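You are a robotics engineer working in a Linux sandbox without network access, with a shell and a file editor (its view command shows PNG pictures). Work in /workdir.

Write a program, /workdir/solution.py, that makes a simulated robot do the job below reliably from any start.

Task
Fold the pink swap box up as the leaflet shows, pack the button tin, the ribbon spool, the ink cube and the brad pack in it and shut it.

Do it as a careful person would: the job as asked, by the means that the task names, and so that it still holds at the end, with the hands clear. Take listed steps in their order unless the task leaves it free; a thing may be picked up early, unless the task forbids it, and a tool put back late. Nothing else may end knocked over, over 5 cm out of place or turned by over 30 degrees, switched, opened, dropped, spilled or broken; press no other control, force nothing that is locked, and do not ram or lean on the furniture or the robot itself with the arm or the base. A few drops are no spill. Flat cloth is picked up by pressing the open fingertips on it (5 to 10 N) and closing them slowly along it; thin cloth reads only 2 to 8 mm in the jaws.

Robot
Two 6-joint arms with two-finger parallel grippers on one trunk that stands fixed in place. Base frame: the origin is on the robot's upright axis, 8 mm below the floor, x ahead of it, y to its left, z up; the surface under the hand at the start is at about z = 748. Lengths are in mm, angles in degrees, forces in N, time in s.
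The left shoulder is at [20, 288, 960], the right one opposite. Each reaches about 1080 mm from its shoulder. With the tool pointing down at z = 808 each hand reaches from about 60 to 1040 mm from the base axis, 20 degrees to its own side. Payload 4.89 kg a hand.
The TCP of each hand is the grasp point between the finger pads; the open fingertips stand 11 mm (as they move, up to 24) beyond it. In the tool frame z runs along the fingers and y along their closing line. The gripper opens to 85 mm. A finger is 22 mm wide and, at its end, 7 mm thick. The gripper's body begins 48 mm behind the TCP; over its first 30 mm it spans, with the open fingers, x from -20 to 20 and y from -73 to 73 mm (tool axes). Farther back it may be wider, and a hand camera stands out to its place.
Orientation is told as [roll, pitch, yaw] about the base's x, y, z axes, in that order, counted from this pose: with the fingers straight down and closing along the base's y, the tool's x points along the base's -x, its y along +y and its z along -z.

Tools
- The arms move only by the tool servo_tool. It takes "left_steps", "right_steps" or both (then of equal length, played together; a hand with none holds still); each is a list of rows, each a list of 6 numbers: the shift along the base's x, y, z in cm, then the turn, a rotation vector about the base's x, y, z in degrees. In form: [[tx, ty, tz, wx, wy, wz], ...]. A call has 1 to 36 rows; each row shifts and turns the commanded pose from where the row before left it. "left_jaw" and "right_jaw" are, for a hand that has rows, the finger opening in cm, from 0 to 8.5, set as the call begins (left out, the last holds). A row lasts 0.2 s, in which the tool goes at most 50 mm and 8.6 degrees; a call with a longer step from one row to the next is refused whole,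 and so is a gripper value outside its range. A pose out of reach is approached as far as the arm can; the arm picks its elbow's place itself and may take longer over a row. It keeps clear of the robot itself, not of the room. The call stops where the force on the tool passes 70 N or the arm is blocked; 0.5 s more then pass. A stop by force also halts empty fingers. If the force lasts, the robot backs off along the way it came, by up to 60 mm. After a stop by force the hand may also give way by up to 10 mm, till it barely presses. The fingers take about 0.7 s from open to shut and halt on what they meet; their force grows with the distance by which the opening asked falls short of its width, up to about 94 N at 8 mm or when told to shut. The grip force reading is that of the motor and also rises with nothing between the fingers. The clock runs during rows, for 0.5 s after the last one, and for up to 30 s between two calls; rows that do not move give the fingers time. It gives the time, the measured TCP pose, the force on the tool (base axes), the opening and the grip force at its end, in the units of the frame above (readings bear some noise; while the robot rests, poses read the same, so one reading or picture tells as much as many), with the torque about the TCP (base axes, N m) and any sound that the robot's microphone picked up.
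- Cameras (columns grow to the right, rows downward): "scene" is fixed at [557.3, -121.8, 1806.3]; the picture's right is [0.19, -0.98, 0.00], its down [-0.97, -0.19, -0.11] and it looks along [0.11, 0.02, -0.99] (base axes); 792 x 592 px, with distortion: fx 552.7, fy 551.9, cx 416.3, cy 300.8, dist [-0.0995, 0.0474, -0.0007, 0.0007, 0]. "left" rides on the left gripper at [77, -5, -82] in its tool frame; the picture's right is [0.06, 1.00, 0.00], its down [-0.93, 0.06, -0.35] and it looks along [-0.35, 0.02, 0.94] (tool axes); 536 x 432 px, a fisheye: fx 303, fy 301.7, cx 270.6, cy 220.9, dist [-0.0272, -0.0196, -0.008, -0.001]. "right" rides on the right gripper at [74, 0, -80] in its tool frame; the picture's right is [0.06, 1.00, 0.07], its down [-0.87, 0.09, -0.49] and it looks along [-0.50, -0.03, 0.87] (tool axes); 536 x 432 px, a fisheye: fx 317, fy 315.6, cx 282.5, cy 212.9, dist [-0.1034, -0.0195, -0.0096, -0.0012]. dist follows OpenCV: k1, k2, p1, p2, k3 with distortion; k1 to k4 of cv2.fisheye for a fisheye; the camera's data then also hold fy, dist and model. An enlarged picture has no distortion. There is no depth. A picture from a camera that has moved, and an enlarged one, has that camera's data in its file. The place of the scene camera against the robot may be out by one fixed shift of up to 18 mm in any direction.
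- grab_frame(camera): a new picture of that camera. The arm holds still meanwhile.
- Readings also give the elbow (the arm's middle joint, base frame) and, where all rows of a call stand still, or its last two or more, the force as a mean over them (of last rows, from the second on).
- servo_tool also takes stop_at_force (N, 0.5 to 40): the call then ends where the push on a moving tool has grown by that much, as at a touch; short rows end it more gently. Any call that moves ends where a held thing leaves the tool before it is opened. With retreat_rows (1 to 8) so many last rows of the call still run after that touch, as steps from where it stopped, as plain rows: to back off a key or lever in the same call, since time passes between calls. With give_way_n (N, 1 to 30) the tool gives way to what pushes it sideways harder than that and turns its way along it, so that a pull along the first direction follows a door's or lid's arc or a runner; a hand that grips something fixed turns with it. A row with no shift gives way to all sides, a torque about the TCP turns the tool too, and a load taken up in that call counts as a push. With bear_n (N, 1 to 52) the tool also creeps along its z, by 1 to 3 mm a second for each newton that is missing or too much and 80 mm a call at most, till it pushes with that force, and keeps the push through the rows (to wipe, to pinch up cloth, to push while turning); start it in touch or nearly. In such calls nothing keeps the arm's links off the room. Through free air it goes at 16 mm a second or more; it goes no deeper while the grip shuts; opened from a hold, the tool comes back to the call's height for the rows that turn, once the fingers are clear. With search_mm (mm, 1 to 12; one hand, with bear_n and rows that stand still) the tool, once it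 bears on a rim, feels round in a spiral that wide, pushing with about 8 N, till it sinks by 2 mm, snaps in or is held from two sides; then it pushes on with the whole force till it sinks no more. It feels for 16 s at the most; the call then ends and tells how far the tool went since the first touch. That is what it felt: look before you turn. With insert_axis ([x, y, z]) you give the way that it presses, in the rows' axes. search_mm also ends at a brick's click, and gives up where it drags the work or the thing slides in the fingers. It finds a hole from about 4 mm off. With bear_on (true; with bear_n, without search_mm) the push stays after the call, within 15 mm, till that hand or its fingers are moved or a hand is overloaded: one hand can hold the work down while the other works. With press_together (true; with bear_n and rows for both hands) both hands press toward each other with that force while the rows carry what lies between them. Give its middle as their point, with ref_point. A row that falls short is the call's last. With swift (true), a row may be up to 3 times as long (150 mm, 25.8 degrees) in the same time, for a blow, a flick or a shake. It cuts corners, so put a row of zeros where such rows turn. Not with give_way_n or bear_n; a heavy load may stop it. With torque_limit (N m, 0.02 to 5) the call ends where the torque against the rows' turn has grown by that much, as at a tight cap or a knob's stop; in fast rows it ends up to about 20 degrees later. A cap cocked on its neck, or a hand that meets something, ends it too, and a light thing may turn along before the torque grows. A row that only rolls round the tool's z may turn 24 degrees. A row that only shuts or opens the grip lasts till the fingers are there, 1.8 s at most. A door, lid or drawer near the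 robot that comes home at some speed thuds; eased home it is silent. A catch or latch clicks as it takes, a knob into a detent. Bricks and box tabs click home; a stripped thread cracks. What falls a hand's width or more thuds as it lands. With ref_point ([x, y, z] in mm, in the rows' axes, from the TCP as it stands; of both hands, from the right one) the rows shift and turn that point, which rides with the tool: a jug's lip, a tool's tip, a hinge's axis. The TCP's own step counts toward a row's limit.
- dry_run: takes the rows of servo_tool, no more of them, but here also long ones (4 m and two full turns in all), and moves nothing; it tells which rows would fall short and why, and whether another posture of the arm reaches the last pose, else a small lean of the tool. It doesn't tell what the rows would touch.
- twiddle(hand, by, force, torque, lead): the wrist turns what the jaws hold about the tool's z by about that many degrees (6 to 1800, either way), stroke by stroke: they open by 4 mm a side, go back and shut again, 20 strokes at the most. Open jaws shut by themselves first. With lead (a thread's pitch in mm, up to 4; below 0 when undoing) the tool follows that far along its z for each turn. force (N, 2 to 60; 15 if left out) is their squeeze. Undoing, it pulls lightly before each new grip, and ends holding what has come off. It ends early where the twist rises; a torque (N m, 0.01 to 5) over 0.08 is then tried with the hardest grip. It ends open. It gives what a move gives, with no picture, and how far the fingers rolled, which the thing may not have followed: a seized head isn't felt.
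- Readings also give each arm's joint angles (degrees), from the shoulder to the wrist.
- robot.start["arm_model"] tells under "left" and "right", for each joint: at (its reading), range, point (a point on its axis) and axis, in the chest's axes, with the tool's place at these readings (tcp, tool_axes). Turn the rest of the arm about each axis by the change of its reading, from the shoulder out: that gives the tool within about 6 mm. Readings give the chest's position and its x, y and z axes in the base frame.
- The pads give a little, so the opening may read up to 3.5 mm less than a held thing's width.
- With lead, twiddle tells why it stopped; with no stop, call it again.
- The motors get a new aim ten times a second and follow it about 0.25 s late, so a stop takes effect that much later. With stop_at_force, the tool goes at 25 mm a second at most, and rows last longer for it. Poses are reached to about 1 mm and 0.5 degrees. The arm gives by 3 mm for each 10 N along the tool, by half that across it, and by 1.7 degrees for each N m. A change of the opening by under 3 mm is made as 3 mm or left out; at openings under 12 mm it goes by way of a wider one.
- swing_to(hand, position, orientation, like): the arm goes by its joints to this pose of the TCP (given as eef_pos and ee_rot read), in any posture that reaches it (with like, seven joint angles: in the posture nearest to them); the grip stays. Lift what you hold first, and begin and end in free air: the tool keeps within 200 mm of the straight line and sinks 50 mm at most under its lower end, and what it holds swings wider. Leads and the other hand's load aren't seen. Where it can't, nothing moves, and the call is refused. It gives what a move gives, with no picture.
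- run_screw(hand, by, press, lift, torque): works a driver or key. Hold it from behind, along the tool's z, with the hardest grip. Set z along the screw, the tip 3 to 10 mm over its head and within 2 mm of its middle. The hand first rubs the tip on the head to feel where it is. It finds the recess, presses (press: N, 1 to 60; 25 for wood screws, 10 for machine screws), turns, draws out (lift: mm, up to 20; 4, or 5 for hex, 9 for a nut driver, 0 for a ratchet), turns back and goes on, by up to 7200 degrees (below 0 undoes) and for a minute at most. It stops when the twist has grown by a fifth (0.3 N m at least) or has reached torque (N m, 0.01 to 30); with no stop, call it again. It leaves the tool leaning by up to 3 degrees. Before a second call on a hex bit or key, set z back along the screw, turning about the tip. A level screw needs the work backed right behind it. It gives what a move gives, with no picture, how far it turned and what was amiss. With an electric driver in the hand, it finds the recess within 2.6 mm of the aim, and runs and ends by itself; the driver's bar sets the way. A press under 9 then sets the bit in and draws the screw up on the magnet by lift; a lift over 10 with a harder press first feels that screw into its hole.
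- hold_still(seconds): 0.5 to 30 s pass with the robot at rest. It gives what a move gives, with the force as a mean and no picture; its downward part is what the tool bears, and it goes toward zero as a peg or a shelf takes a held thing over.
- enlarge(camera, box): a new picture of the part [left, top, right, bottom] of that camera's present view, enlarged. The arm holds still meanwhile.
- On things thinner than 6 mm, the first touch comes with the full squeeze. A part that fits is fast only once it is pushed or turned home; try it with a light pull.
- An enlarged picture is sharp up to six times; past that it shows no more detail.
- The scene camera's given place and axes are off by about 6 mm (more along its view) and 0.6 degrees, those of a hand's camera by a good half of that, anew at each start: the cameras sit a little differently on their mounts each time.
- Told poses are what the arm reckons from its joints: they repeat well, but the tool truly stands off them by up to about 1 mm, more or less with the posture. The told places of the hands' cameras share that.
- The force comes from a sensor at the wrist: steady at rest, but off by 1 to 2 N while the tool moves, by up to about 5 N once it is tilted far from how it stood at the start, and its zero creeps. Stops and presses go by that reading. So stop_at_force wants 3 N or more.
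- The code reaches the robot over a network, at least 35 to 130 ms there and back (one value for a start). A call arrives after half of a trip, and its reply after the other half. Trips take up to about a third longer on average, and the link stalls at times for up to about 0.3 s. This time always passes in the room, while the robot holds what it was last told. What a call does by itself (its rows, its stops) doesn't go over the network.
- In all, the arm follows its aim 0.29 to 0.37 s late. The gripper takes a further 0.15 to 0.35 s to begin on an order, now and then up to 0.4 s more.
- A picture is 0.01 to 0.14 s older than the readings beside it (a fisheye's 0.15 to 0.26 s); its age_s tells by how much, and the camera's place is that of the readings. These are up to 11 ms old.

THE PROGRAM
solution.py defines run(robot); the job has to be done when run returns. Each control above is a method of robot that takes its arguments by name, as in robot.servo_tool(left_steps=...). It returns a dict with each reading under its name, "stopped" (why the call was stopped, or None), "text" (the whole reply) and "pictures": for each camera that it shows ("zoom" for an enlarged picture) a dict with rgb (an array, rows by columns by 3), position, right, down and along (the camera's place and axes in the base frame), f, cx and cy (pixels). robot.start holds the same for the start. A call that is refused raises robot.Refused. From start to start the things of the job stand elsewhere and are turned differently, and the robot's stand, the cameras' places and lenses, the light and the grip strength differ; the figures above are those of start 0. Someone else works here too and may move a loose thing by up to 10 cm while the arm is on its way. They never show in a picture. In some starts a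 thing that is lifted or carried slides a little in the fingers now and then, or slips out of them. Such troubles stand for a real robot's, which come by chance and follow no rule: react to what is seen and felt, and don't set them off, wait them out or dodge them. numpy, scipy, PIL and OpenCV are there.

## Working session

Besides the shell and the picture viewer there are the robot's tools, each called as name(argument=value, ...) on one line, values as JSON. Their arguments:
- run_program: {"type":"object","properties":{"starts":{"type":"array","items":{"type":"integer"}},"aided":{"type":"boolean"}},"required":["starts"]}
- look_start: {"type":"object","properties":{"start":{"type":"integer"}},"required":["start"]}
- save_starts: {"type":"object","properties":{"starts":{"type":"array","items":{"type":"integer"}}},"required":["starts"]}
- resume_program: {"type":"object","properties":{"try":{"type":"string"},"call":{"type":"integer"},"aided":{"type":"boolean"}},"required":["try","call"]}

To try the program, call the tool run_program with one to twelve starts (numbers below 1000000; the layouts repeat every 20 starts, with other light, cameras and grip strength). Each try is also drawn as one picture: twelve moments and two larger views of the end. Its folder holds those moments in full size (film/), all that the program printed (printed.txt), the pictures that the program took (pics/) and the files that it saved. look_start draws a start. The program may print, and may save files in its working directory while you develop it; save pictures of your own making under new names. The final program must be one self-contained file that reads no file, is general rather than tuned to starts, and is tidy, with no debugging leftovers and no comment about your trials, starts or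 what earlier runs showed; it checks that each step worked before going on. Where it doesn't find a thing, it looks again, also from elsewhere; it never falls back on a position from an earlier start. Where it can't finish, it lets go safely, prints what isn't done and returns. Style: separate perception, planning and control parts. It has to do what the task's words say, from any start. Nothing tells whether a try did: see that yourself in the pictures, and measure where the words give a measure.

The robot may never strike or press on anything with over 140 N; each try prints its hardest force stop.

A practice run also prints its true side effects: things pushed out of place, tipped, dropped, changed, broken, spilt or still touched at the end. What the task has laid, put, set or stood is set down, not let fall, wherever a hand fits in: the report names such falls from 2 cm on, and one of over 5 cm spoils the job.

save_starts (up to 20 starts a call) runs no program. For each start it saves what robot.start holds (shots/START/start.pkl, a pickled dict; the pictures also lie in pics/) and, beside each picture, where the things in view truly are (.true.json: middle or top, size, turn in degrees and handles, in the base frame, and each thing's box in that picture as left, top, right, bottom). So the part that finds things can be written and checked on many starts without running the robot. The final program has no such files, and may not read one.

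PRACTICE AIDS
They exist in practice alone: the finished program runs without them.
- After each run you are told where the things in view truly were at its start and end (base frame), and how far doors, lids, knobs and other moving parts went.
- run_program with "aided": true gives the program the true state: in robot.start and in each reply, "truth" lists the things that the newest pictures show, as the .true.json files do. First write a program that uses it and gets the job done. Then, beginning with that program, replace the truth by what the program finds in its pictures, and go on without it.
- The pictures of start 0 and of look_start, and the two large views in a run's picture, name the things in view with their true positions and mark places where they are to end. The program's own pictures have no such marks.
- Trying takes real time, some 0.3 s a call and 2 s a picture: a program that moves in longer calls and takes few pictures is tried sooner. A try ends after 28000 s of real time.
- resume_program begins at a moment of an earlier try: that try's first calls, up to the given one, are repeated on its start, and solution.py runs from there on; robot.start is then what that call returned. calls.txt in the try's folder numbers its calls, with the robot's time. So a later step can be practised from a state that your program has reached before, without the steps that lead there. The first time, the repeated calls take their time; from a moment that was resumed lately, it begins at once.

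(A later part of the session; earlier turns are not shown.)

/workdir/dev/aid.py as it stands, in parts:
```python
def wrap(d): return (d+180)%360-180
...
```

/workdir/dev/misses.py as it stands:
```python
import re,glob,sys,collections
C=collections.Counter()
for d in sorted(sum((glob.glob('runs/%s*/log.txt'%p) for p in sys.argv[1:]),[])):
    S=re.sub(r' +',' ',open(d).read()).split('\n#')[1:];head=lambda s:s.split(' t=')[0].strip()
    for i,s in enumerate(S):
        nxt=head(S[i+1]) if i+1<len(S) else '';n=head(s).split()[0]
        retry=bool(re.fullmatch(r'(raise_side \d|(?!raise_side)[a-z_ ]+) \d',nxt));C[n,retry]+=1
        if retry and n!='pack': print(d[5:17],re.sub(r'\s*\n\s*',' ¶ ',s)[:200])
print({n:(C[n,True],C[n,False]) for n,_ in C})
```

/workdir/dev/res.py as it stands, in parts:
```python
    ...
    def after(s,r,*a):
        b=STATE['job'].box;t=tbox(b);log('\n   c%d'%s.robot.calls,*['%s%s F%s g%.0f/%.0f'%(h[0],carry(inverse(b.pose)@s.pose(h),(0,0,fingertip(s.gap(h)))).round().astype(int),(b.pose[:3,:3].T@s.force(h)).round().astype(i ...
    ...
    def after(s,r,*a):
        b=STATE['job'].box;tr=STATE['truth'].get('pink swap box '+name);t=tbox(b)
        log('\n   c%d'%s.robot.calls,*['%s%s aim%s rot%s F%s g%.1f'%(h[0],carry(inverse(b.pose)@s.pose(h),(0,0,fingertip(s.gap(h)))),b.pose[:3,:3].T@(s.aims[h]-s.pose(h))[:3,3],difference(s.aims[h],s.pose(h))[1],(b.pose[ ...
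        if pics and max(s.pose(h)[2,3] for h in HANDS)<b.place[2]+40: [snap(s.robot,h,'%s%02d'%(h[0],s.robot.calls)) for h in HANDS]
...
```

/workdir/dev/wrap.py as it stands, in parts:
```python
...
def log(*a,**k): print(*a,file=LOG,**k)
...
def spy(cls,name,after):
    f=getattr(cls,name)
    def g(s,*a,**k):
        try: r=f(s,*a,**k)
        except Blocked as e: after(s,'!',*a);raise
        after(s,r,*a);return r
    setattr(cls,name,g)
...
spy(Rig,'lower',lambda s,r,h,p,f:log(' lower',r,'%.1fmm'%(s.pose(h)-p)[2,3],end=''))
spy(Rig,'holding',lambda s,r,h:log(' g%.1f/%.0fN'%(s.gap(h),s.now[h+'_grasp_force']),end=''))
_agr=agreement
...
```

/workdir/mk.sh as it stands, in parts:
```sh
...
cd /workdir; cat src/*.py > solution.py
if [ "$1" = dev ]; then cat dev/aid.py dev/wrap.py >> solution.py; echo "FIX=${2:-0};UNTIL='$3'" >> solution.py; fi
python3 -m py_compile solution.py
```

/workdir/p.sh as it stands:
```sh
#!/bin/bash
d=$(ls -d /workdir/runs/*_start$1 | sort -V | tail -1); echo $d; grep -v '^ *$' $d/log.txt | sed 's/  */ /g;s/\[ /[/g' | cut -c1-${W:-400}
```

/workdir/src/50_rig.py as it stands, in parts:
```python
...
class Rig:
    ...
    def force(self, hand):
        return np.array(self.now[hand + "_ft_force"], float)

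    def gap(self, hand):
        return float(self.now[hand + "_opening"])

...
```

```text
truly, parts that move: pink swap box left side turns from 90 (shut) to 0 (open) degrees: 0 at the start, 0 to 159.8 on the way, 90.1 at the end; pink swap box left front ear turns from 90 (shut) to 0 (open) degrees: -0 at the start, -75 to 148.3 on the way, 89.6 at the end; pink swap box front wall turns from 90 (shut) to 0 (open) degrees: -0 at the start, -0 to 90.5 on the way, 89.4 at the end; pink swap box wall top turns from 90 (shut) to 0 (open) degrees: -0 at the start, -0 to 98.3 on the way, 90.3 at the end; pink swap box inner wall turns from 90 (shut) to 0 (open) degrees: -0 at the start, -0 to 120.8 on the way, 88.9 at the end; pink swap box left back ear turns from 90 (shut) to 0 (open) degrees: 0 at the start, -75 to 152.2 on the way, 88.2 at the end; pink swap box back wall turns from 90 (shut) to 0 (open) degrees: -0 at the start, -0.4 to 85.5 on the way, 20.5 at the end; pink swap box right side turns from 90 (shut) to 0 (open) degrees: 0 at the start, 0 to 158.9 on the way, 90 at the end
Traceback (most recent call last):
  File "solution.py", line 2420, in run
    try: _run(Spy(robot))
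         ~~~~^^^^^^^^^^^^
  File "solution.py", line 2306, in run
    job.attempt(steps_left[0][1])
    ~~~~~~~~~~~^^^^^^^^^^^^^^^^^^
  File "solution.py", line 2416, in attempt
    return _attempt(s,st)
  File "solution.py", line 1963, in attempt
    if step(tries):
       ~~~~^^^^^^^
  File "solution.py", line 2414, in st
    try: return step(k)
                ~~~~^^^
  File "solution.py", line 2229, in pack
    self.rig.grip(hand, SUPPLIES[name].width)
    ~~~~~~~~~~~~~^^^^^^^^^^^^^^^^^^^^^^^^^^^^
  File "solution.py", line 1719, in grip
    if self.holding(hand, 0.8):
       ~~~~~~~~~~~~^^^^^^^^^^^
  File "solution.py", line 2384, in g
    after(s,r,*a);return r
    ~~~~~^^^^^^^^
TypeError: <lambda>() takes 3 positional arguments but 4 were given

start 93: the program ran to its end; ended at 553 s after 296 calls; force stops 0; side effects: the hand isn't clear of swap ink; picture: runs/087_start93/film.png
truly, at the start (base frame, mm): pink swap box middle [486.0, 154.0, 751.0], turned -81.0 degrees; button tin middle [634.0, -194.0, 765.0], turned 137.0 degrees; pink swap box inside top [488.0, 154.0, 753.0], turned -81.0 degrees; ribbon spool middle [616.0, -89.0, 766.0], turned 23.0 degrees; ink cube middle [666.0, -134.0, 765.0], turned 141.0 degrees; brad pack middle [576.0, -155.0, 765.0], turned -14.0 degrees; pink swap box back wall middle [592.0, 171.0, 751.0], turned to -0.0 degrees (shut 90.0, open 0.0); pink swap box right back ear middle [609.0, 55.0, 751.0], turned to 0.0 degrees (shut 90.0, open 0.0); pink swap box right side middle [504.0, 39.0, 751.0], turned to 0.0 degrees (shut 90.0, open 0.0); supplies board middle [628.0, -142.0, 753.0], turned 38.0 degrees; pink swap box left back ear middle [573.0, 286.0, 751.0], turned to 0.0 degrees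 (shut 90.0, open 0.0); pink swap box left side middle [468.0, 269.0, 751.0], turned to 0.0 degrees (shut 90.0, open 0.0); pink swap box lid middle [692.0, 186.0, 751.0], turned to 0.0 degrees (shut 90.0, open 0.0); pink swap box front wall middle [381.0, 137.0, 751.0], turned to -0.0 degrees (shut 90.0, open 0.0); pink swap box right lid wing middle [712.0, 82.0, 751.0], turned to 0.0 degrees (shut 90.0, open 0.0); pink swap box right front ear middle [398.0, 22.0, 751.0], turned to -0.0 degrees (shut 90.0, open 0.0)
truly, at the end (base frame, mm): pink swap box middle [503.0, 114.0, 751.0], turned -65.0 degrees; button tin middle [634.0, -194.0, 765.0], turned 137.0 degrees; pink swap box inside top [505.0, 115.0, 753.0], turned -65.0 degrees; ribbon spool middle [616.0, -89.0, 766.0], turned 23.0 degrees; ink cube middle [666.0, -134.0, 765.0], turned 141.0 degrees; brad pack middle [576.0, -155.0, 765.0], turned -14.0 degrees; supplies board middle [628.0, -142.0, 753.0], turned 38.0 degrees; pink swap box right side middle [541.0, 31.0, 776.0], turned to 90.1 degrees (shut 90.0, open 0.0); pink swap box right front ear middle [458.0, 25.0, 776.0], turned to 89.6 degrees (shut 90.0, open 0.0); pink swap box right back ear middle [601.0, 89.0, 776.0], turned to 89.6 degrees (shut 90.0, open 0.0); pink swap box right lid wing middle [710.0, 116.0, 821.0], turned to 98.0 degrees (shut 90.0, open 0.0); pink swap box inner wall middle [435.0, 83.0, 777.0], turned to 89.4 degrees (shut 90.0, open 0.0); pink swap box wall top middle [432.0, 82.0, 801.0], turned to 89.8 degrees (shut 90.0, open 0.0); pink swap box front wall middle [429.0, 80.0, 776.0], turned to 89.4 degrees (shut 90.0, open 0.0); pink swap box back wall middle [600.0, 159.0, 757.0], turned to 13.8 degrees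 (shut 90.0, open 0.0); pink swap box left side middle [465.0, 198.0, 776.0], turned to 90.1 degrees (shut 90.0, open 0.0)
truly, parts that move: pink swap box back wall turns from 90 (shut) to 0 (open) degrees: -0 at the start, -0.3 to 87.1 on the way, 13.8 at the end; pink swap box right back ear turns from 90 (shut) to 0 (open) degrees: 0 at the start, -73.8 to 154.2 on the way, 89.6 at the end; pink swap box right side turns from 90 (shut) to 0 (open) degrees: 0 at the start, 0 to 159.4 on the way, 90.1 at the end; pink swap box left back ear turns from 90 (shut) to 0 (open) degrees: 0 at the start, -73.9 to 152.3 on the way, 88.3 at the end; pink swap box left side turns from 90 (shut) to 0 (open) degrees: 0 at the start, 0 to 159.5 on the way, 90.1 at the end; pink swap box lid turns from 90 (shut) to 0 (open) degrees: 0 at the start, 0 to 59.7 on the way, 25.6 at the end; pink swap box front wall turns from 90 (shut) to 0 (open) degrees: -0 at the start, -0 to 90.5 on the way, 89.4 at the end; pink swap box right lid wing turns from 90 (shut) to 0 (open) degrees: 0 at the start, 0 to 167.2 on the way, 98 at the end
Traceback (most recent call last):
  File "solution.py", line 2420, in run
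    try: _run(Spy(robot))
         ~~~~^^^^^^^^^^^^
  File "solution.py", line 2306, in run
    job.attempt(steps_left[0][1])
    ~~~~~~~~~~~^^^^^^^^^^^^^^^^^^
  File "solution.py", line 2416, in attempt
    return _attempt(s,st)
  File "solution.py", line 1963, in attempt
    if step(tries):
       ~~~~^^^^^^^
  File "solution.py", line 2414, in st
    try: return step(k)
                ~~~~^^^
  File "solution.py", line 2229, in pack
    self.rig.grip(hand, SUPPLIES[name].width)
    ~~~~~~~~~~~~~^^^^^^^^^^^^^^^^^^^^^^^^^^^^
  File "solution.py", line 1719, in grip
    if self.holding(hand, 0.8):
       ~~~~~~~~~~~~^^^^^^^^^^^
  File "solution.py", line 2384, in g
    after(s,r,*a);return r
    ~~~~~^^^^^^^^
TypeError: <lambda>() takes 3 positional arguments but 4 were given

start 94: the program ran to its end; ended at 581 s after 305 calls; force stops 0; side effects: the hand isn't clear of swap tin; picture: runs/087_start94/film.png
truly, at the start (base frame, mm): pink swap box middle [503.0, -179.0, 750.0], turned -55.0 degrees; button tin middle [374.0, -430.0, 765.0], turned 73.0 degrees; pink swap box inside top [505.0, -178.0, 752.0], turned -55.0 degrees; ribbon spool middle [415.0, -574.0, 765.0], turned -76.0 degrees; ink cube middle [342.0, -563.0, 765.0], turned 160.0 degrees; brad pack middle [440.0, -466.0, 764.0], turned 127.0 degrees; pink swap box left back ear middle [525.0, -23.0, 750.0], turned to 0.0 degrees (shut 90.0, open 0.0); pink swap box left lid wing middle [617.0, 28.0, 750.0], turned to 0.0 degrees (shut 90.0, open 0.0); pink swap box back wall middle [591.0, -118.0, 750.0], turned to -0.0 degrees (shut 90.0, open 0.0); supplies board middle [405.0, -509.0, 752.0], turned -108.0 degrees; pink swap box lid middle [675.0, -61.0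, 750.0], turned to 0.0 degrees (shut 90.0, open 0.0); pink swap box left side middle [437.0, -83.0, 750.0], turned to 0.0 degrees (shut 90.0, open 0.0); pink swap box lid flap middle [755.0, -6.0, 750.0], turned to 0.0 degrees (shut 90.0, open 0.0); pink swap box right back ear middle [657.0, -215.0, 750.0], turned to 0.0 degrees (shut 90.0, open 0.0); pink swap box right lid wing middle [738.0, -147.0, 750.0], turned to 0.0 degrees (shut 90.0, open 0.0); pink swap box right front ear middle [481.0, -336.0, 750.0], turned to -0.0 degrees (shut 90.0, open 0.0)
truly, at the end (base frame, mm): pink swap box middle [550.0, -145.0, 750.0], turned -147.0 degrees; button tin middle [376.0, -430.0, 765.0], turned 73.0 degrees; pink swap box inside top [551.0, -147.0, 752.0], turned -147.0 degrees; ribbon spool middle [415.0, -574.0, 765.0], turned -76.0 degrees; ink cube middle [342.0, -563.0, 765.0], turned 160.0 degrees; brad pack middle [440.0, -466.0, 764.0], turned 127.0 degrees; supplies board middle [405.0, -509.0, 752.0], turned -108.0 degrees; pink swap box right lid wing middle [575.0, -341.0, 837.0], turned to 97.8 degrees (shut 90.0, open 0.0); pink swap box right back ear middle [540.0, -246.0, 775.0], turned to 87.2 degrees (shut 90.0, open 0.0); pink swap box right side middle [473.0, -194.0, 776.0], turned to 91.4 degrees (shut 90.0, open 0.0); pink swap box back wall middle [606.0, -232.0, 762.0], turned to 28.5 degrees (shut 90.0, open 0.0); pink swap box lid middle [651.0, -303.0, 820.0], turned to 8.0 degrees (shut 90.0, open 0.0); pink swap box lid flap middle [682.0, -351.0, 885.0], turned to 65.6 degrees (shut 90.0, open 0.0); pink swap box left back ear middle [646.0, -177.0, 775.0], turned to 88.4 degrees (shut 90.0, open 0.0); pink swap box inner wall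 middle [509.0, -82.0, 776.0], turned to 90.9 degrees (shut 90.0, open 0.0); pink swap box wall top middle [507.0, -79.0, 801.0], turned to 88.3 degrees (shut 90.0, open 0.0)
truly, parts that move: pink swap box left back ear turns from 90 (shut) to 0 (open) degrees: 0 at the start, -72.1 to 151.3 on the way, 88.4 at the end; pink swap box left lid wing turns from 90 (shut) to 0 (open) degrees: 0 at the start, 0 to 169.2 on the way, 99.3 at the end; pink swap box back wall turns from 90 (shut) to 0 (open) degrees: -0 at the start, -0.9 to 84.2 on the way, 28.5 at the end; pink swap box lid turns from 90 (shut) to 0 (open) degrees: 0 at the start, 0 to 20.9 on the way, 8 at the end; pink swap box left side turns from 90 (shut) to 0 (open) degrees: 0 at the start, 0 to 158.9 on the way, 90 at the end; pink swap box lid flap turns from 90 (shut) to 0 (open) degrees: 0 at the start, -0.8 to 118.6 on the way, 65.6 at the end; pink swap box right back ear turns from 90 (shut) to 0 (open) degrees: 0 at the start, -73.7 to 148.7 on the way, 87.2 at the end; pink swap box right lid wing turns from 90 (shut) to 0 (open) degrees: 0 at the start, 0 to 166.8 on the way, 97.8 at the end
Traceback (most recent call last):
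  File "solution.py", line 2420, in run
    try: _run(Spy(robot))
         ~~~~^^^^^^^^^^^^
  File "solution.py", line 2306, in run
    job.attempt(steps_left[0][1])
    ~~~~~~~~~~~^^^^^^^^^^^^^^^^^^
  File "solution.py", line 2416, in attempt
    return _attempt(s,st)
  File "solution.py", line 1963, in attempt
    if step(tries):
       ~~~~^^^^^^^
  File "solution.py", line 2414, in st
    try: return step(k)
                ~~~~^^^
  File "solution.py", line 2229, in pack
    self.rig.grip(hand, SUPPLIES[name].width)
    ~~~~~~~~~~~~~^^^^^^^^^^^^^^^^^^^^^^^^^^^^
  File "solution.py", line 1719, in grip
    if self.holding(hand, 0.8):
       ~~~~~~~~~~~~^^^^^^^^^^^
  File "solution.py", line 2384, in g
    after(s,r,*a);return r
    ~~~~~^^^^^^^^
TypeError: <lambda>() takes 3 positional arguments but 4 were given

start 95: the program ran to its end; ended at 541 s after 271 calls; force stops 0; side effects: the hand isn't clear of swap tin; picture: runs/087_start95/film.png
truly, at the start (base frame, mm): pink swap box middle [671.0, 24.0, 739.0], turned 20.0 degrees; button tin middle [696.0, -286.0, 753.0], turned 78.0 degrees; pink swap box inside top [670.0, 26.0, 740.0], turned 20.0 degrees; ribbon spool middle [559.0, -368.0, 753.0], turned 149.0 degrees; ink cube middle [594.0, -253.0, 753.0], turned -5.0 degrees; brad pack middle [646.0, -361.0, 752.0], turned -37.0 degrees; pink swap box left side middle [561.0, -15.0, 739.0], turned to 0.0 degrees (shut 90.0, open 0.0); pink swap box left back ear middle [526.0, 85.0, 739.0], turned to 0.0 degrees (shut 90.0, open 0.0); pink swap box left front ear middle [597.0, -116.0, 739.0], turned to -0.0 degrees (shut 90.0, open 0.0); pink swap box back wall middle [635.0, 125.0, 739.0], turned to -0.0 degrees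 (shut 90.0, open 0.0); pink swap box front wall middle [707.0, -76.0, 739.0], turned to -0.0 degrees (shut 90.0, open 0.0); supplies board middle [628.0, -326.0, 740.0], turned 166.0 degrees; pink swap box wall top middle [716.0, -103.0, 739.0], turned to -0.0 degrees (shut 90.0, open 0.0); pink swap box left lid wing middle [500.0, 188.0, 739.0], turned to 0.0 degrees (shut 90.0, open 0.0); pink swap box inner wall middle [726.0, -129.0, 739.0], turned to -0.0 degrees (shut 90.0, open 0.0); pink swap box lid middle [601.0, 220.0, 739.0], turned to 0.0 degrees (shut 90.0, open 0.0)
truly, at the end (base frame, mm): pink swap box middle [684.0, 28.0, 739.0], turned -27.0 degrees; button tin middle [695.0, -285.0, 753.0], turned 78.0 degrees; pink swap box inside top [685.0, 29.0, 740.0], turned -27.0 degrees; ribbon spool middle [559.0, -368.0, 753.0], turned 149.0 degrees; ink cube middle [594.0, -253.0, 753.0], turned -5.0 degrees; brad pack middle [646.0, -361.0, 752.0], turned -37.0 degrees; supplies board middle [628.0, -326.0, 740.0], turned 166.0 degrees; pink swap box front wall middle [647.0, -45.0, 764.0], turned to 89.5 degrees (shut 90.0, open 0.0); pink swap box wall top middle [648.0, -42.0, 789.0], turned to 93.6 degrees (shut 90.0, open 0.0); pink swap box inner wall middle [650.0, -39.0, 764.0], turned to 85.6 degrees (shut 90.0, open 0.0); pink swap box right side middle [765.0, -14.0, 764.0], turned to 91.0 degrees (shut 90.0, open 0.0); pink swap box left front ear middle [594.0, -14.0, 763.0], turned to 89.6 degrees (shut 90.0, open 0.0); pink swap box right back ear middle [777.0, 70.0, 763.0], turned to 86.8 degrees (shut 90.0, open 0.0); pink swap box left side middle [603.0, 69.0, 764.0], turned to 91.3 degrees (shut 90.0, open 0.0); pink swap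 box back wall middle [733.0, 122.0, 744.0], turned to 11.2 degrees (shut 90.0, open 0.0); pink swap box left back ear middle [664.0, 127.0, 763.0], turned to 88.0 degrees (shut 90.0, open 0.0)
truly, parts that move: pink swap box left side turns from 90 (shut) to 0 (open) degrees: 0 at the start, 0 to 159.9 on the way, 91.3 at the end; pink swap box left back ear turns from 90 (shut) to 0 (open) degrees: 0 at the start, -75.4 to 150.8 on the way, 88 at the end; pink swap box left front ear turns from 90 (shut) to 0 (open) degrees: -0 at the start, -75.4 to 151.4 on the way, 89.6 at the end; pink swap box back wall turns from 90 (shut) to 0 (open) degrees: -0 at the start, -1.4 to 85.8 on the way, 11.2 at the end; pink swap box front wall turns from 90 (shut) to 0 (open) degrees: -0 at the start, -0 to 90.5 on the way, 89.5 at the end; pink swap box wall top turns from 90 (shut) to 0 (open) degrees: -0 at the start, -0 to 99 on the way, 93.6 at the end; pink swap box left lid wing turns from 90 (shut) to 0 (open) degrees: 0 at the start, 0 to 166.1 on the way, 97.2 at the end; pink swap box inner wall turns from 90 (shut) to 0 (open) degrees: -0 at the start, -0 to 113.5 on the way, 85.6 at the end
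Traceback (most recent call last):
  File "solution.py", line 2420, in run
    try: _run(Spy(robot))
         ~~~~^^^^^^^^^^^^
  File "solution.py", line 2306, in run
    job.attempt(steps_left[0][1])
    ~~~~~~~~~~~^^^^^^^^^^^^^^^^^^
  File "solution.py", line 2416, in attempt
    return _attempt(s,st)
  File "solution.py", line 1963, in attempt
    if step(tries):
       ~~~~^^^^^^^
  File "solution.py", line 2414, in st
    try: return step(k)
                ~~~~^^^
  File "solution.py", line 2229, in pack
    self.rig.grip(hand, SUPPLIES[name].width)
    ~~~~~~~~~~~~~^^^^^^^^^^^^^^^^^^^^^^^^^^^^
  File "solution.py", line 1719, in grip
    if self.holding(hand, 0.8):
       ~~~~~~~~~~~~^^^^^^^^^^^
  File "solution.py", line 2384, in g
    after(s,r,*a);return r
    ~~~~~^^^^^^^^
TypeError: <lambda>() takes 3 positional arguments but 4 were given

start 96: the program ran to its end; ended at 546 s after 292 calls; force stops 0; side effects: the hand isn't clear of swap tin; picture: runs/087_start96/film.png
truly, at the start (base frame, mm): pink swap box middle [544.0, -21.0, 746.0], turned 28.0 degrees; button tin middle [603.0, -308.0, 760.0], turned 95.0 degrees; pink swap box inside top [544.0, -20.0, 747.0], turned 28.0 degrees; ribbon spool middle [573.0, -399.0, 760.0], turned 170.0 degrees; ink cube middle [519.0, -333.0, 759.0], turned 42.0 degrees; brad pack middle [638.0, -360.0, 758.0], turned -157.0 degrees; pink swap box back wall middle [493.0, 73.0, 746.0], turned to -0.0 degrees (shut 90.0, open 0.0); pink swap box right back ear middle [596.0, 128.0, 746.0], turned to 0.0 degrees (shut 90.0, open 0.0); pink swap box right side middle [647.0, 34.0, 746.0], turned to -0.0 degrees (shut 90.0, open 0.0); supplies board middle [598.0, -340.0, 747.0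], turned -145.0 degrees; pink swap box lid middle [445.0, 162.0, 746.0], turned to -0.0 degrees (shut 90.0, open 0.0); pink swap box right lid wing middle [537.0, 215.0, 746.0], turned to 0.0 degrees (shut 90.0, open 0.0); pink swap box left back ear middle [391.0, 16.0, 746.0], turned to 0.0 degrees (shut 90.0, open 0.0); pink swap box front wall middle [595.0, -115.0, 746.0], turned to -0.0 degrees (shut 90.0, open 0.0); pink swap box left side middle [442.0, -77.0, 746.0], turned to 0.0 degrees (shut 90.0, open 0.0); pink swap box right front ear middle [698.0, -60.0, 746.0], turned to -0.0 degrees (shut 90.0, open 0.0)
truly, at the end (base frame, mm): pink swap box middle [627.0, -13.0, 746.0], turned -46.0 degrees; button tin middle [603.0, -308.0, 760.0], turned 95.0 degrees; pink swap box inside top [628.0, -12.0, 747.0], turned -46.0 degrees; ribbon spool middle [573.0, -399.0, 760.0], turned 170.0 degrees; ink cube middle [519.0, -333.0, 759.0], turned 42.0 degrees; brad pack middle [638.0, -360.0, 758.0], turned -157.0 degrees; supplies board middle [598.0, -340.0, 747.0], turned -145.0 degrees; pink swap box front wall middle [568.0, -70.0, 771.0], turned to 89.4 degrees (shut 90.0, open 0.0); pink swap box wall top middle [570.0, -67.0, 796.0], turned to 87.3 degrees (shut 90.0, open 0.0); pink swap box right side middle [690.0, -80.0, 771.0], turned to 90.0 degrees (shut 90.0, open 0.0); pink swap box inner wall middle [573.0, -65.0, 772.0], turned to 91.9 degrees (shut 90.0, open 0.0); pink swap box left front ear middle [527.0, -22.0, 771.0], turned to 89.6 degrees (shut 90.0, open 0.0); pink swap box right back ear middle [729.0, -4.0, 771.0], turned to 86.8 degrees (shut 90.0, open 0.0); pink swap box left side middle [564.0, 53.0, 771.0], turned to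 90.2 degrees (shut 90.0, open 0.0); pink swap box back wall middle [704.0, 60.0, 753.0], turned to 17.0 degrees (shut 90.0, open 0.0); pink swap box left back ear middle [640.0, 87.0, 771.0], turned to 88.5 degrees (shut 90.0, open 0.0)
truly, parts that move: pink swap box back wall turns from 90 (shut) to 0 (open) degrees: -0 at the start, -1.1 to 83.7 on the way, 17 at the end; pink swap box right back ear turns from 90 (shut) to 0 (open) degrees: 0 at the start, -71.7 to 148.9 on the way, 86.8 at the end; pink swap box right side turns from 90 (shut) to 0 (open) degrees: -0 at the start, -0 to 158.8 on the way, 90 at the end; pink swap box lid turns from 90 (shut) to 0 (open) degrees: -0 at the start, -0 to 25.7 on the way, 22 at the end; pink swap box right lid wing turns from 90 (shut) to 0 (open) degrees: 0 at the start, 0 to 164.8 on the way, 96.5 at the end; pink swap box left back ear turns from 90 (shut) to 0 (open) degrees: 0 at the start, -71.9 to 151.6 on the way, 88.5 at the end; pink swap box front wall turns from 90 (shut) to 0 (open) degrees: -0 at the start, -0 to 90.5 on the way, 89.4 at the end; pink swap box left side turns from 90 (shut) to 0 (open) degrees: 0 at the start, 0 to 158.8 on the way, 90.2 at the end
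Traceback (most recent call last):
  File "solution.py", line 2420, in run
    try: _run(Spy(robot))
         ~~~~^^^^^^^^^^^^
  File "solution.py", line 2306, in run
    job.attempt(steps_left[0][1])
    ~~~~~~~~~~~^^^^^^^^^^^^^^^^^^
  File "solution.py", line 2416, in attempt
    return _attempt(s,st)
  File "solution.py", line 1963, in attempt
    if step(tries):
       ~~~~^^^^^^^
  File "solution.py", line 2414, in st
    try: return step(k)
                ~~~~^^^
  File "solution.py", line 2229, in pack
    self.rig.grip(hand, SUPPLIES[name].width)
    ~~~~~~~~~~~~~^^^^^^^^^^^^^^^^^^^^^^^^^^^^
  File "solution.py", line 1719, in grip
    if self.holding(hand, 0.8):
       ~~~~~~~~~~~~^^^^^^^^^^^
  File "solution.py", line 2384, in g
    after(s,r,*a);return r
    ~~~~~^^^^^^^^
TypeError: <lambda>() takes 3 positional arguments but 4 were given

start 97: the program ran to its end; ended at 374 s after 227 calls; force stops 0; side effects: none; picture: runs/087_start97/film.png
truly, at the start (base frame, mm): pink swap box middle [692.0, 353.0, 732.0], turned -30.0 degrees; button tin middle [935.0, 162.0, 746.0], turned 81.0 degrees; pink swap box inside top [693.0, 354.0, 733.0], turned -30.0 degrees; ribbon spool middle [813.0, 159.0, 746.0], turned -156.0 degrees; ink cube middle [865.0, 202.0, 745.0], turned -155.0 degrees; brad pack middle [885.0, 105.0, 745.0], turned 69.0 degrees; pink swap box left back ear middle [644.0, 503.0, 732.0], turned to 0.0 degrees (shut 90.0, open 0.0); pink swap box left side middle [591.0, 411.0, 732.0], turned to 0.0 degrees (shut 90.0, open 0.0); pink swap box left lid wing middle [706.0, 589.0, 732.0], turned to 0.0 degrees (shut 90.0, open 0.0); pink swap box back wall middle [745.0, 445.0, 732.0], turned to -0.0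 degrees (shut 90.0, open 0.0); pink swap box lid middle [796.0, 533.0, 732.0], turned to 0.0 degrees (shut 90.0, open 0.0); pink swap box left front ear middle [537.0, 318.0, 732.0], turned to -0.0 degrees (shut 90.0, open 0.0); pink swap box front wall middle [639.0, 260.0, 732.0], turned to -0.0 degrees (shut 90.0, open 0.0); pink swap box lid flap middle [844.0, 617.0, 732.0], turned to 0.0 degrees (shut 90.0, open 0.0); pink swap box right back ear middle [846.0, 387.0, 732.0], turned to 0.0 degrees (shut 90.0, open 0.0); pink swap box wall top middle [625.0, 236.0, 732.0], turned to -0.0 degrees (shut 90.0, open 0.0)
truly, at the end (base frame, mm): pink swap box middle [655.0, 332.0, 732.0], turned -30.0 degrees; button tin middle [935.0, 162.0, 746.0], turned 81.0 degrees; pink swap box inside top [656.0, 334.0, 733.0], turned -30.0 degrees; ribbon spool middle [813.0, 159.0, 746.0], turned -156.0 degrees; ink cube middle [865.0, 202.0, 745.0], turned -155.0 degrees; brad pack middle [885.0, 105.0, 745.0], turned 69.0 degrees; pink swap box inner wall middle [598.0, 234.0, 801.0], turned to 3.0 degrees (shut 90.0, open 0.0); pink swap box wall top middle [598.0, 234.0, 773.0], turned to 37.7 degrees (shut 90.0, open 0.0); pink swap box left side middle [577.0, 378.0, 757.0], turned to 91.8 degrees (shut 90.0, open 0.0); pink swap box front wall middle [606.0, 248.0, 751.0], turned to 49.6 degrees (shut 90.0, open 0.0); pink swap box right front ear middle [669.0, 233.0, 756.0], turned to 88.4 degrees (shut 90.0, open 0.0); pink swap box left front ear middle [563.0, 295.0, 756.0], turned to 88.5 degrees (shut 90.0, open 0.0); pink swap box left back ear middle [641.0, 431.0, 756.0], turned to 90.0 degrees (shut 90.0, open 0.0); pink swap box right side middle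 [734.0, 287.0, 757.0], turned to 91.5 degrees (shut 90.0, open 0.0); pink swap box back wall middle [709.0, 425.0, 732.0], turned to -0.0 degrees (shut 90.0, open 0.0); pink swap box right back ear middle [749.0, 369.0, 756.0], turned to 88.9 degrees (shut 90.0, open 0.0)
truly, parts that move: pink swap box left back ear turns from 90 (shut) to 0 (open) degrees: 0 at the start, -74.6 to 154.1 on the way, 90 at the end; pink swap box left side turns from 90 (shut) to 0 (open) degrees: 0 at the start, 0 to 159.7 on the way, 91.8 at the end; pink swap box left lid wing turns from 90 (shut) to 0 (open) degrees: 0 at the start, 0 to 0 on the way, 0 at the end; pink swap box back wall turns from 90 (shut) to 0 (open) degrees: -0 at the start, -0.1 to -0 on the way, -0 at the end; pink swap box lid turns from 90 (shut) to 0 (open) degrees: 0 at the start, 0 to 0.1 on the way, -0 at the end; pink swap box left front ear turns from 90 (shut) to 0 (open) degrees: -0 at the start, -74.6 to 149.9 on the way, 88.5 at the end; pink swap box front wall turns from 90 (shut) to 0 (open) degrees: -0 at the start, -0 to 90.2 on the way, 49.6 at the end; pink swap box lid flap turns from 90 (shut) to 0 (open) degrees: 0 at the start, 0 to 0 on the way, 0 at the end
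Stopped: the arms have no room for it. Not done: lock the front wall over the ears; raise the back wall; fold the lid's wings and flap; pack the button tin; pack the ribbon spool; pack the ink cube; pack the brad pack; shut the box.

start 98: the program ran to its end; ended at 551 s after 292 calls; force stops 0; side effects: the hand isn't clear of swap tin; picture: runs/087_start98/film.png
truly, at the start (base frame, mm): pink swap box middle [780.0, 248.0, 733.0], turned 151.0 degrees; button tin middle [872.0, -94.0, 748.0], turned -65.0 degrees; pink swap box inside top [779.0, 246.0, 735.0], turned 151.0 degrees; ribbon spool middle [911.0, -198.0, 748.0], turned 164.0 degrees; ink cube middle [844.0, -146.0, 748.0], turned -33.0 degrees; brad pack middle [969.0, -108.0, 747.0], turned -52.0 degrees; pink swap box right side middle [677.0, 304.0, 733.0], turned to 0.0 degrees (shut 90.0, open 0.0); pink swap box right front ear middle [729.0, 398.0, 733.0], turned to -0.0 degrees (shut 90.0, open 0.0); pink swap box front wall middle [831.0, 341.0, 733.0], turned to -0.0 degrees (shut 90.0, open 0.0); pink swap box right back ear middle [626.0, 210.0, 733.0], turned to 0.0 degrees (shut 90.0, open 0.0); pink swap box wall top middle [845.0, 366.0, 733.0], turned to -0.0 degrees (shut 90.0, open 0.0); pink swap box inner wall middle [858.0, 391.0, 733.0], turned to -0.0 degrees (shut 90.0, open 0.0); pink swap box back wall middle [728.0, 154.0, 733.0], turned to -0.0 degrees (shut 90.0, open 0.0); pink swap box lid flap middle [633.0, -20.0, 733.0], turned to 0.0 degrees (shut 90.0, open 0.0); pink swap box left side middle [882.0, 191.0, 733.0], turned to 0.0 degrees (shut 90.0, open 0.0); pink swap box left front ear middle [933.0, 286.0, 733.0], turned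 to -0.0 degrees (shut 90.0, open 0.0)
truly, at the end (base frame, mm): pink swap box middle [692.0, 98.0, 733.0], turned 168.0 degrees; button tin middle [872.0, -94.0, 748.0], turned -65.0 degrees; pink swap box inside top [692.0, 97.0, 735.0], turned 168.0 degrees; ribbon spool middle [911.0, -198.0, 748.0], turned 164.0 degrees; ink cube middle [844.0, -146.0, 748.0], turned -33.0 degrees; brad pack middle [969.0, -108.0, 747.0], turned -52.0 degrees; supplies board middle [914.0, -137.0, 735.0], turned -119.0 degrees; pink swap box left lid wing middle [739.0, -88.0, 821.0], turned to 97.0 degrees (shut 90.0, open 0.0); pink swap box left back ear middle [737.0, 7.0, 758.0], turned to 86.7 degrees (shut 90.0, open 0.0); pink swap box left side middle [781.0, 79.0, 759.0], turned to 91.4 degrees (shut 90.0, open 0.0); pink swap box back wall middle [670.0, -4.0, 743.0], turned to 21.6 degrees (shut 90.0, open 0.0); pink swap box lid middle [654.0, -81.0, 805.0], turned to 22.6 degrees (shut 90.0, open 0.0); pink swap box lid flap middle [644.0, -128.0, 878.0], turned to 63.1 degrees (shut 90.0, open 0.0); pink swap box right back ear middle [614.0, 34.0, 758.0], turned to 89.0 degrees (shut 90.0, open 0.0); pink swap box right lid wing middle [573.0, -52.0, 821.0], turned to 96.6 degrees (shut 90.0, open 0.0); pink swap box inner wall middle [708.0, 171.0, 759.0], turned to 87.0 degrees (shut 90.0, open 0.0)
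truly, parts that move: pink swap box right side turns from 90 (shut) to 0 (open) degrees: 0 at the start, 0 to 159.3 on the way, 91.4 at the end; pink swap box right front ear turns from 90 (shut) to 0 (open) degrees: -0 at the start, -73.6 to 152.3 on the way, 89.6 at the end; pink swap box front wall turns from 90 (shut) to 0 (open) degrees: -0 at the start, -0 to 90.5 on the way, 89.4 at the end; pink swap box right back ear turns from 90 (shut) to 0 (open) degrees: 0 at the start, -73.6 to 152.9 on the way, 89 at the end; pink swap box wall top turns from 90 (shut) to 0 (open) degrees: -0 at the start, -0 to 98.3 on the way, 92.1 at the end; pink swap box inner wall turns from 90 (shut) to 0 (open) degrees: -0 at the start, -0 to 118.3 on the way, 87 at the end; pink swap box back wall turns from 90 (shut) to 0 (open) degrees: -0 at the start, -0.6 to 83 on the way, 21.6 at the end; pink swap box lid flap turns from 90 (shut) to 0 (open) degrees: 0 at the start, -1.8 to 115.8 on the way, 63.1 at the end
Traceback (most recent call last):
  File "solution.py", line 2420, in run
    try: _run(Spy(robot))
         ~~~~^^^^^^^^^^^^
  File "solution.py", line 2306, in run
    job.attempt(steps_left[0][1])
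    ~~~~~~~~~~~^^^^^^^^^^^^^^^^^^
  File "solution.py", line 2416, in attempt
    return _attempt(s,st)
  File "solution.py", line 1963, in attempt
    if step(tries):
       ~~~~^^^^^^^
  File "solution.py", line 2414, in st
    try: return step(k)
                ~~~~^^^
  File "solution.py", line 2229, in pack
    self.rig.grip(hand, SUPPLIES[name].width)
    ~~~~~~~~~~~~~^^^^^^^^^^^^^^^^^^^^^^^^^^^^
  File "solution.py", line 1719, in grip
    if self.holding(hand, 0.8):
       ~~~~~~~~~~~~^^^^^^^^^^^
  File "solution.py", line 2384, in g
    after(s,r,*a);return r
    ~~~~~^^^^^^^^
TypeError: <lambda>() takes 3 positional arguments but 4 were given

start 99: the program ran to its end; ended at 556 s after 283 calls; force stops 0; side effects: the hand isn't clear of swap tin; picture: runs/087_start99/film.png
truly, at the start (base frame, mm): pink swap box middle [649.0, -106.0, 739.0], turned -126.0 degrees; button tin middle [628.0, -379.0, 753.0], turned -168.0 degrees; pink swap box inside top [650.0, -107.0, 740.0], turned -126.0 degrees; ribbon spool middle [592.0, -507.0, 754.0], turned 149.0 degrees; ink cube middle [546.0, -399.0, 753.0], turned -147.0 degrees; brad pack middle [689.0, -419.0, 752.0], turned 103.0 degrees; pink swap box left front ear middle [630.0, 51.0, 739.0], turned to -0.0 degrees (shut 90.0, open 0.0); pink swap box front wall middle [563.0, -43.0, 739.0], turned to -0.0 degrees (shut 90.0, open 0.0); pink swap box wall top middle [540.0, -27.0, 739.0], turned to -0.0 degrees (shut 90.0, open 0.0); pink swap box inner wall middle [517.0, -11.0, 739.0], turned to -0.0 degrees (shut 90.0, open 0.0); pink swap box left side middle [717.0, -12.0, 739.0], turned to 0.0 degrees (shut 90.0, open 0.0); pink swap box right front ear middle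 [494.0, -137.0, 739.0], turned to -0.0 degrees (shut 90.0, open 0.0); pink swap box right side middle [581.0, -201.0, 739.0], turned to 0.0 degrees (shut 90.0, open 0.0); pink swap box left back ear middle [803.0, -74.0, 739.0], turned to 0.0 degrees (shut 90.0, open 0.0); pink swap box back wall middle [736.0, -169.0, 739.0], turned to -0.0 degrees (shut 90.0, open 0.0); pink swap box right back ear middle [667.0, -263.0, 739.0], turned to 0.0 degrees (shut 90.0, open 0.0)
truly, at the end (base frame, mm): pink swap box middle [601.0, -81.0, 739.0], turned -125.0 degrees; button tin middle [628.0, -379.0, 753.0], turned -168.0 degrees; pink swap box inside top [603.0, -82.0, 740.0], turned -125.0 degrees; ribbon spool middle [592.0, -507.0, 754.0], turned 149.0 degrees; ink cube middle [546.0, -399.0, 753.0], turned -147.0 degrees; brad pack middle [689.0, -419.0, 752.0], turned 103.0 degrees; supplies board middle [624.0, -423.0, 740.0], turned -156.0 degrees; pink swap box right lid wing middle [711.0, -261.0, 806.0], turned to 98.1 degrees (shut 90.0, open 0.0); pink swap box right back ear middle [630.0, -178.0, 763.0], turned to 89.0 degrees (shut 90.0, open 0.0); pink swap box lid middle [764.0, -195.0, 787.0], turned to 9.3 degrees (shut 90.0, open 0.0); pink swap box right side middle [549.0, -156.0, 764.0], turned to 91.4 degrees (shut 90.0, open 0.0); pink swap box back wall middle [688.0, -142.0, 746.0], turned to 16.9 degrees (shut 90.0, open 0.0); pink swap box lid flap middle [820.0, -234.0, 842.0], turned to 62.9 degrees (shut 90.0, open 0.0); pink swap box left back ear middle [701.0, -74.0, 764.0], turned to 92.5 degrees (shut 90.0, open 0.0); pink swap box left lid wing middle [808.0, -123.0, 806.0], turned to 97.5 degrees (shut 90.0, open 0.0); pink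 swap box inner wall middle [540.0, -39.0, 764.0], turned to 90.7 degrees (shut 90.0, open 0.0)
truly, parts that move: pink swap box left front ear turns from 90 (shut) to 0 (open) degrees: -0 at the start, -74.1 to 147.9 on the way, 89.6 at the end; pink swap box front wall turns from 90 (shut) to 0 (open) degrees: -0 at the start, -0 to 90.5 on the way, 89.4 at the end; pink swap box wall top turns from 90 (shut) to 0 (open) degrees: -0 at the start, -0 to 98.7 on the way, 88.5 at the end; pink swap box inner wall turns from 90 (shut) to 0 (open) degrees: -0 at the start, -0 to 120.1 on the way, 90.7 at the end; pink swap box left side turns from 90 (shut) to 0 (open) degrees: 0 at the start, 0 to 159.5 on the way, 90.3 at the end; pink swap box right front ear turns from 90 (shut) to 0 (open) degrees: -0 at the start, -74.3 to 150.2 on the way, 89.6 at the end; pink swap box right side turns from 90 (shut) to 0 (open) degrees: 0 at the start, 0 to 159.6 on the way, 91.4 at the end; pink swap box left back ear turns from 90 (shut) to 0 (open) degrees: 0 at the start, -74.1 to 157.9 on the way, 92.5 at the end
Traceback (most recent call last):
  File "solution.py", line 2420, in run
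    try: _run(Spy(robot))
         ~~~~^^^^^^^^^^^^
  File "solution.py", line 2306, in run
    job.attempt(steps_left[0][1])
    ~~~~~~~~~~~^^^^^^^^^^^^^^^^^^
  File "solution.py", line 2416, in attempt
    return _attempt(s,st)
  File "solution.py", line 1963, in attempt
    if step(tries):
       ~~~~^^^^^^^
  File "solution.py", line 2414, in st
    try: return step(k)
                ~~~~^^^
  File "solution.py", line 2229, in pack
    self.rig.grip(hand, SUPPLIES[name].width)
    ~~~~~~~~~~~~~^^^^^^^^^^^^^^^^^^^^^^^^^^^^
  File "solution.py", line 1719, in grip
    if self.holding(hand, 0.8):
       ~~~~~~~~~~~~^^^^^^^^^^^
  File "solution.py", line 2384, in g
    after(s,r,*a);return r
    ~~~~~^^^^^^^^
TypeError: <lambda>() takes 3 positional arguments but 4 were given
```

```bash
cd /workdir && python3 - <<'E'
s=open('dev/wrap.py').read()
s=s.replace("spy(Rig,'holding',lambda s,r,h:log(' g%.1f/%.0fN'%(s.gap(h),s.now[h+'_grasp_force']),end=''))","spy(Rig,'holding',lambda s,r,h,f=8:(r or f>1) and log(' g%.1f/%.0fN'%(s.gap(h),s.now[h+'_grasp_force']),end=''))\nspy(Rig,'brace',lambda s,r,h,f:log(' brace',(s.force(h)-f).round().astype(int),end=''))")
s=s.replace("""        after(s,r,*a);return r
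""","""        try: after(s,r,*a)
        except Exception as e: log('LOGERR',e)
        return r
""")
open('dev/wrap.py','w').write(s)
E
python3 dev/misses.py 087; W=330 ./p.sh 97 | tail -32 | head -22; sed -n '/def roomier/,/def spin/p' src/40_plan.py;  sed -n '/def pair/,/def beside/p' src/40_plan.py
```

```text
087_start91/  fold_ear right back ear t=203 c104 gl 0.2 0.94 press l 33N dwell 33N 2N rbe=151 r: [0 1 0] ¶ L16 0.93 rbe=84(-4) ¶ 
087_start97/  lock_front t=342 c183 BLOCKED the arms have no room for it ¶ L16 0.82 wt=26(-12) iw=38(+35) ¶ 
087_start97/  lock_front 1 t=344 c187 ¶ L17 0.93 fw=51 wt=16(-22) iw=26(+23) ¶ BLOCKED the arms have no room for it ¶ L18 0.83 fw=49 wt=26(-12) iw=37(+34) ¶ 
087_start97/  lock_front 2 t=350 c195 ¶ L19 0.93 fw=52 wt=6(-32) iw=34(+31) ¶ BLOCKED the arms have no room for it ¶ L20 0.83 fw=49 wt=26(-11) iw=36(+33) ¶ 
087_start97/  lock_front 3 t=356 c203 ¶ L21 0.93 fw=51 wt=17(-21) iw=25(+22) ¶ BLOCKED the arms have no room for it ¶ L22 0.82 fw=49 wt=26(-12) iw=38(+35) ¶ 
087_start97/  lock_front 4 t=362 c211 ¶ L23 0.89 fw=52 wt=2(-36) iw=41(+38) ¶ BLOCKED the arms have no room for it ¶ L24 0.82 fw=49 wt=27(-11) iw=37(+34) ¶ 
{'get_ready': (0, 12), 'raise_side': (0, 24), 'fold_ear': (1, 48), 'square_side': (0, 24), 'raise_front': (0, 12), 'lock_front': (5, 12), 'raise_back': (0, 11), 'shape_lid': (0, 11), 'pack': (0, 11)}
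 L11 0.96 rs=83 rfe=89
# fold_ear right back ear t=228 c119 gl 0.5 0.92 press r 31N dwell 2N 31N rbe=151 l: [1 1 0] 
 L12 0.96 rbe=89
# square_side left side t=261 c133 gl 0.6 0.95 press r 30N dwell 10N 29N ls=92 l: [0 0 0] 
 L13 0.96 ls=92
# square_side right side t=281 c147 gl 1.5 0.85 press r 28N dwell 11N 29N rs=92 l: [0 -1 1] 
 L14 moved [1. 4. 0.] 0.93 rs=91
# raise_front t=303 c161 gl 0.6 0.90 press l 29N feel 0.0mm -1.1N feel -2.9mm 5.7N dwell 34N 5N iw=14 wt=70 fw=90 r: [0 -1 0] 
 L15 0.93 fw=49 wt=42(+4)
# lock_front t=342 c183 BLOCKED the arms have no room for it
 L16 0.82 wt=26(-12) iw=38(+35)
# lock_front 1 t=344 c187 
 L17 0.93 fw=51 wt=16(-22) iw=26(+23)
 BLOCKED the arms have no room for it
 L18 0.83 fw=49 wt=26(-12) iw=37(+34)
# lock_front 2 t=350 c195 
 L19 0.93 fw=52 wt=6(-32) iw=34(+31)
 BLOCKED the arms have no room for it
 L20 0.83 fw=49 wt=26(-11) iw=36(+33)
# lock_front 3 t=356 c203 
 L21 0.93 fw=51 wt=17(-21) iw=25(+22)
 BLOCKED the arms have no room for it
    def roomier(self, box, edges=(), choices=(), radius=125.0):
        """The shift of the box that leaves room round it and at some panels' edges.

        It also brings one route out of each of the choices within a hand's reach.
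        """
        moves = level_grid(np.zeros(3), 210, 15).reshape(-1, 3)
        moves = moves[(outside(self.ground, box.place[:3] + moves) < -60) | ~moves.any(axis=1)]
        zones = np.vstack([carry(box.hinge(name), circle(1.0) * (25, 50, 0) + (PANELS[name].length + 8) * X)
                           for name in edges] + [carry(box.pose, circle(radius))])
        card, places = box.points()[::2], box.place[:3] + moves
        margins = [(-outside(self.ground, places) - 45) / 2]
        for outline, keep in self.outlines:
            margins.append(2 * (outside(outline, zones + moves[:, None]).min(axis=1) - keep))
            now = min(outside(outline, card).min(), 12.0)
            passing = [outside(outline, card + part * moves[:, None]).min(axis=1)
                       for part in (0.2, 0.4, 0.7, 1.0)]
            margins.append(AMPLE + 10 * np.minimum(np.min(passing, axis=0) - now + 1, 0))
        strain = 0.0
        for arm in self.arms.values():
            far = np.linalg.norm((places - arm.shoulder)[:, :2], axis=1)
            near = np.linalg.norm((zones + moves[:, None] - arm.shoulder)[..., :2], axis=-1).min(axis=1)
            strain += np.maximum(far - 780, 0) + np.maximum(390 - near, 0)
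        shifts = np.array([shift(*move) for move in moves])[:, None]
        for routes in choices:
            margins.append(np.max([1.5 * arm.ease(shifts @ poses_of(route))
                                   for route in either_way(routes) for arm in self.arms.values()], axis=0))
        effort = np.linalg.norm(moves, axis=1) / 8 + 4 * moves.any(axis=1)
        return moves[np.argmax(comfort(*margins) - strain / 3 - effort)]

    def fetch(self, box, item, others):
        """The best way to carry a supply into the box, low over whatever lies between."""
        things = np.vstack([box.raised_points()] + [item_points(other) for other in others])
        near, plan = cKDTree(things), cKDTree(things[:, :2])
        width, best = SUPPLIES[item.name].width, NO_STAGE
        fingers = [(x, side * (width / 2 + y), 12) for x in (-8, 0, 8) for y in (10, 15) for side in (-1, 1)]
        for (take, put), hand in itertools.product(grips(box, item), HANDS):
            cost = 150 * (1 + take[2, 2]) + 6 * (hand != self.nearest(item.place))
            if AMPLE - cost <= best.score or self.arms[hand].ease([[take], [put]]).min() < 0:
                continue
            way = [take] + self.arms[hand].glide(take, put, int(np.linalg.norm((put - take)[:3, 3]) / 25) + 3)
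            under = plan.query_ball_point([pose[:2, 3] for pose in way], 80.0)
            way = [above(pose, (things[k, 2] - item.place[2]).max(initial=10) + 10 + take[2, 3] - pose[2, 3])
                   for pose, k in zip(way, under)]
            high = shift(*(50 * unit(self.arms[hand].shoulder - take[:3, 3]) + 80 * Z))
            route = {"near": Leg([high @ behind(take, HOVER), behind(take, HOVER)], OPEN),
                     "take": Leg([behind(take, 30), take], width + 18),
                     "carry": Leg(way, width),
                     "put": Leg([put], width),
                     "leave": Leg([behind(put, HOVER), high @ behind(put, HOVER)], OPEN)}
            reach, space, track, sizes = self.judge(hand, route, box.place[2])
            body = 3 * (near.query(track, distance_upper_bound=120)[0] - sizes)[:, FINGER_BALLS:].min()
            gap = 4 * (near.query(carry(take, fingers))[0].min() - 5)
            parked = self.arms[OTHER[hand]].balls([self.park(OTHER[hand], box.place[2], ASIDE)], OPEN)
            cost += np.linalg.norm(difference(take, put)[1]) / 40
            score = comfort(reach, space, body, gap, apart(*parked, track, sizes)[0]) - cost
            if score > best.score:
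                best = Stage(score, hand, route, None)
        return best


    def pair(self, box, routes, holds, keep_off, workers=HANDS, sequel=None):
        """The best way for one hand to run one of the routes while the other takes one of the holds.

        sequel(box, hold) gives a pose that the holding hand must be able to take next.
        """
        best = NO_STAGE
        later = [[sequel(box, hold) for hold in holds]] if sequel else []
        paths = np.stack([hover(holds), (hover(holds) + holds) / 2, holds, *later], axis=1)
        card = cKDTree(keep_off)
        for worker in workers:
            arm = self.arms[OTHER[worker]]
            centres, radii = arm.balls(paths, 0.0)
            ease, room = 2 * arm.ease(paths), self.room(centres, radii, box.place[2])
            to_card = card.query(centres[:, :3, :HAND_BALLS], distance_upper_bound=90)[0]
            free = 3 * (to_card - radii[:HAND_BALLS]).min(axis=(1, 2))
            usable = np.argsort(-comfort(ease, room, free))[:400]
            for route in routes:
                reach, space, track, sizes = self.judge(worker, route, box.place[2])
                if min(reach, space) < best.score:
                    continue
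                gaps = apart(centres[usable, 2:], radii, track, sizes)
                gaps = np.minimum(gaps, apart(centres[usable, :2], radii, track[[0, 1, -1]], sizes))
                scores = comfort(reach, space, ease[usable], room[usable], free[usable], gaps)
                scores -= 20 * (1 + holds[usable, 2, 2])
                if scores.max() > best.score + 2:
                    stage = Stage(scores.max(), worker, route, holds[usable[scores.argmax()]])
                    stage = stage._replace(score=min(stage.score, 10 + self.crossing(box, stage)))
                    best = max(best, stage, key=lambda option: option.score)
        return best

    def crossing(self, box, stage):
        """The clearance between the arms on their ways from their lookouts to a stage and back."""
        clearances = []
        for pose in poses_of(stage.route)[[0, -1]]:
            goals = {stage.worker: pose, OTHER[stage.worker]: hover(stage.hold)}
            tracks = {hand: [self.home(hand, box.place)] for hand in HANDS}
            for hand, track in tracks.items():
                track += self.arms[hand].glide(track[0], goals[hand], 7)
            clearances.append(stagger(self.arms, tracks)[0])
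        return min(clearances)

    def beside(self, box, routes, worker, other):
```

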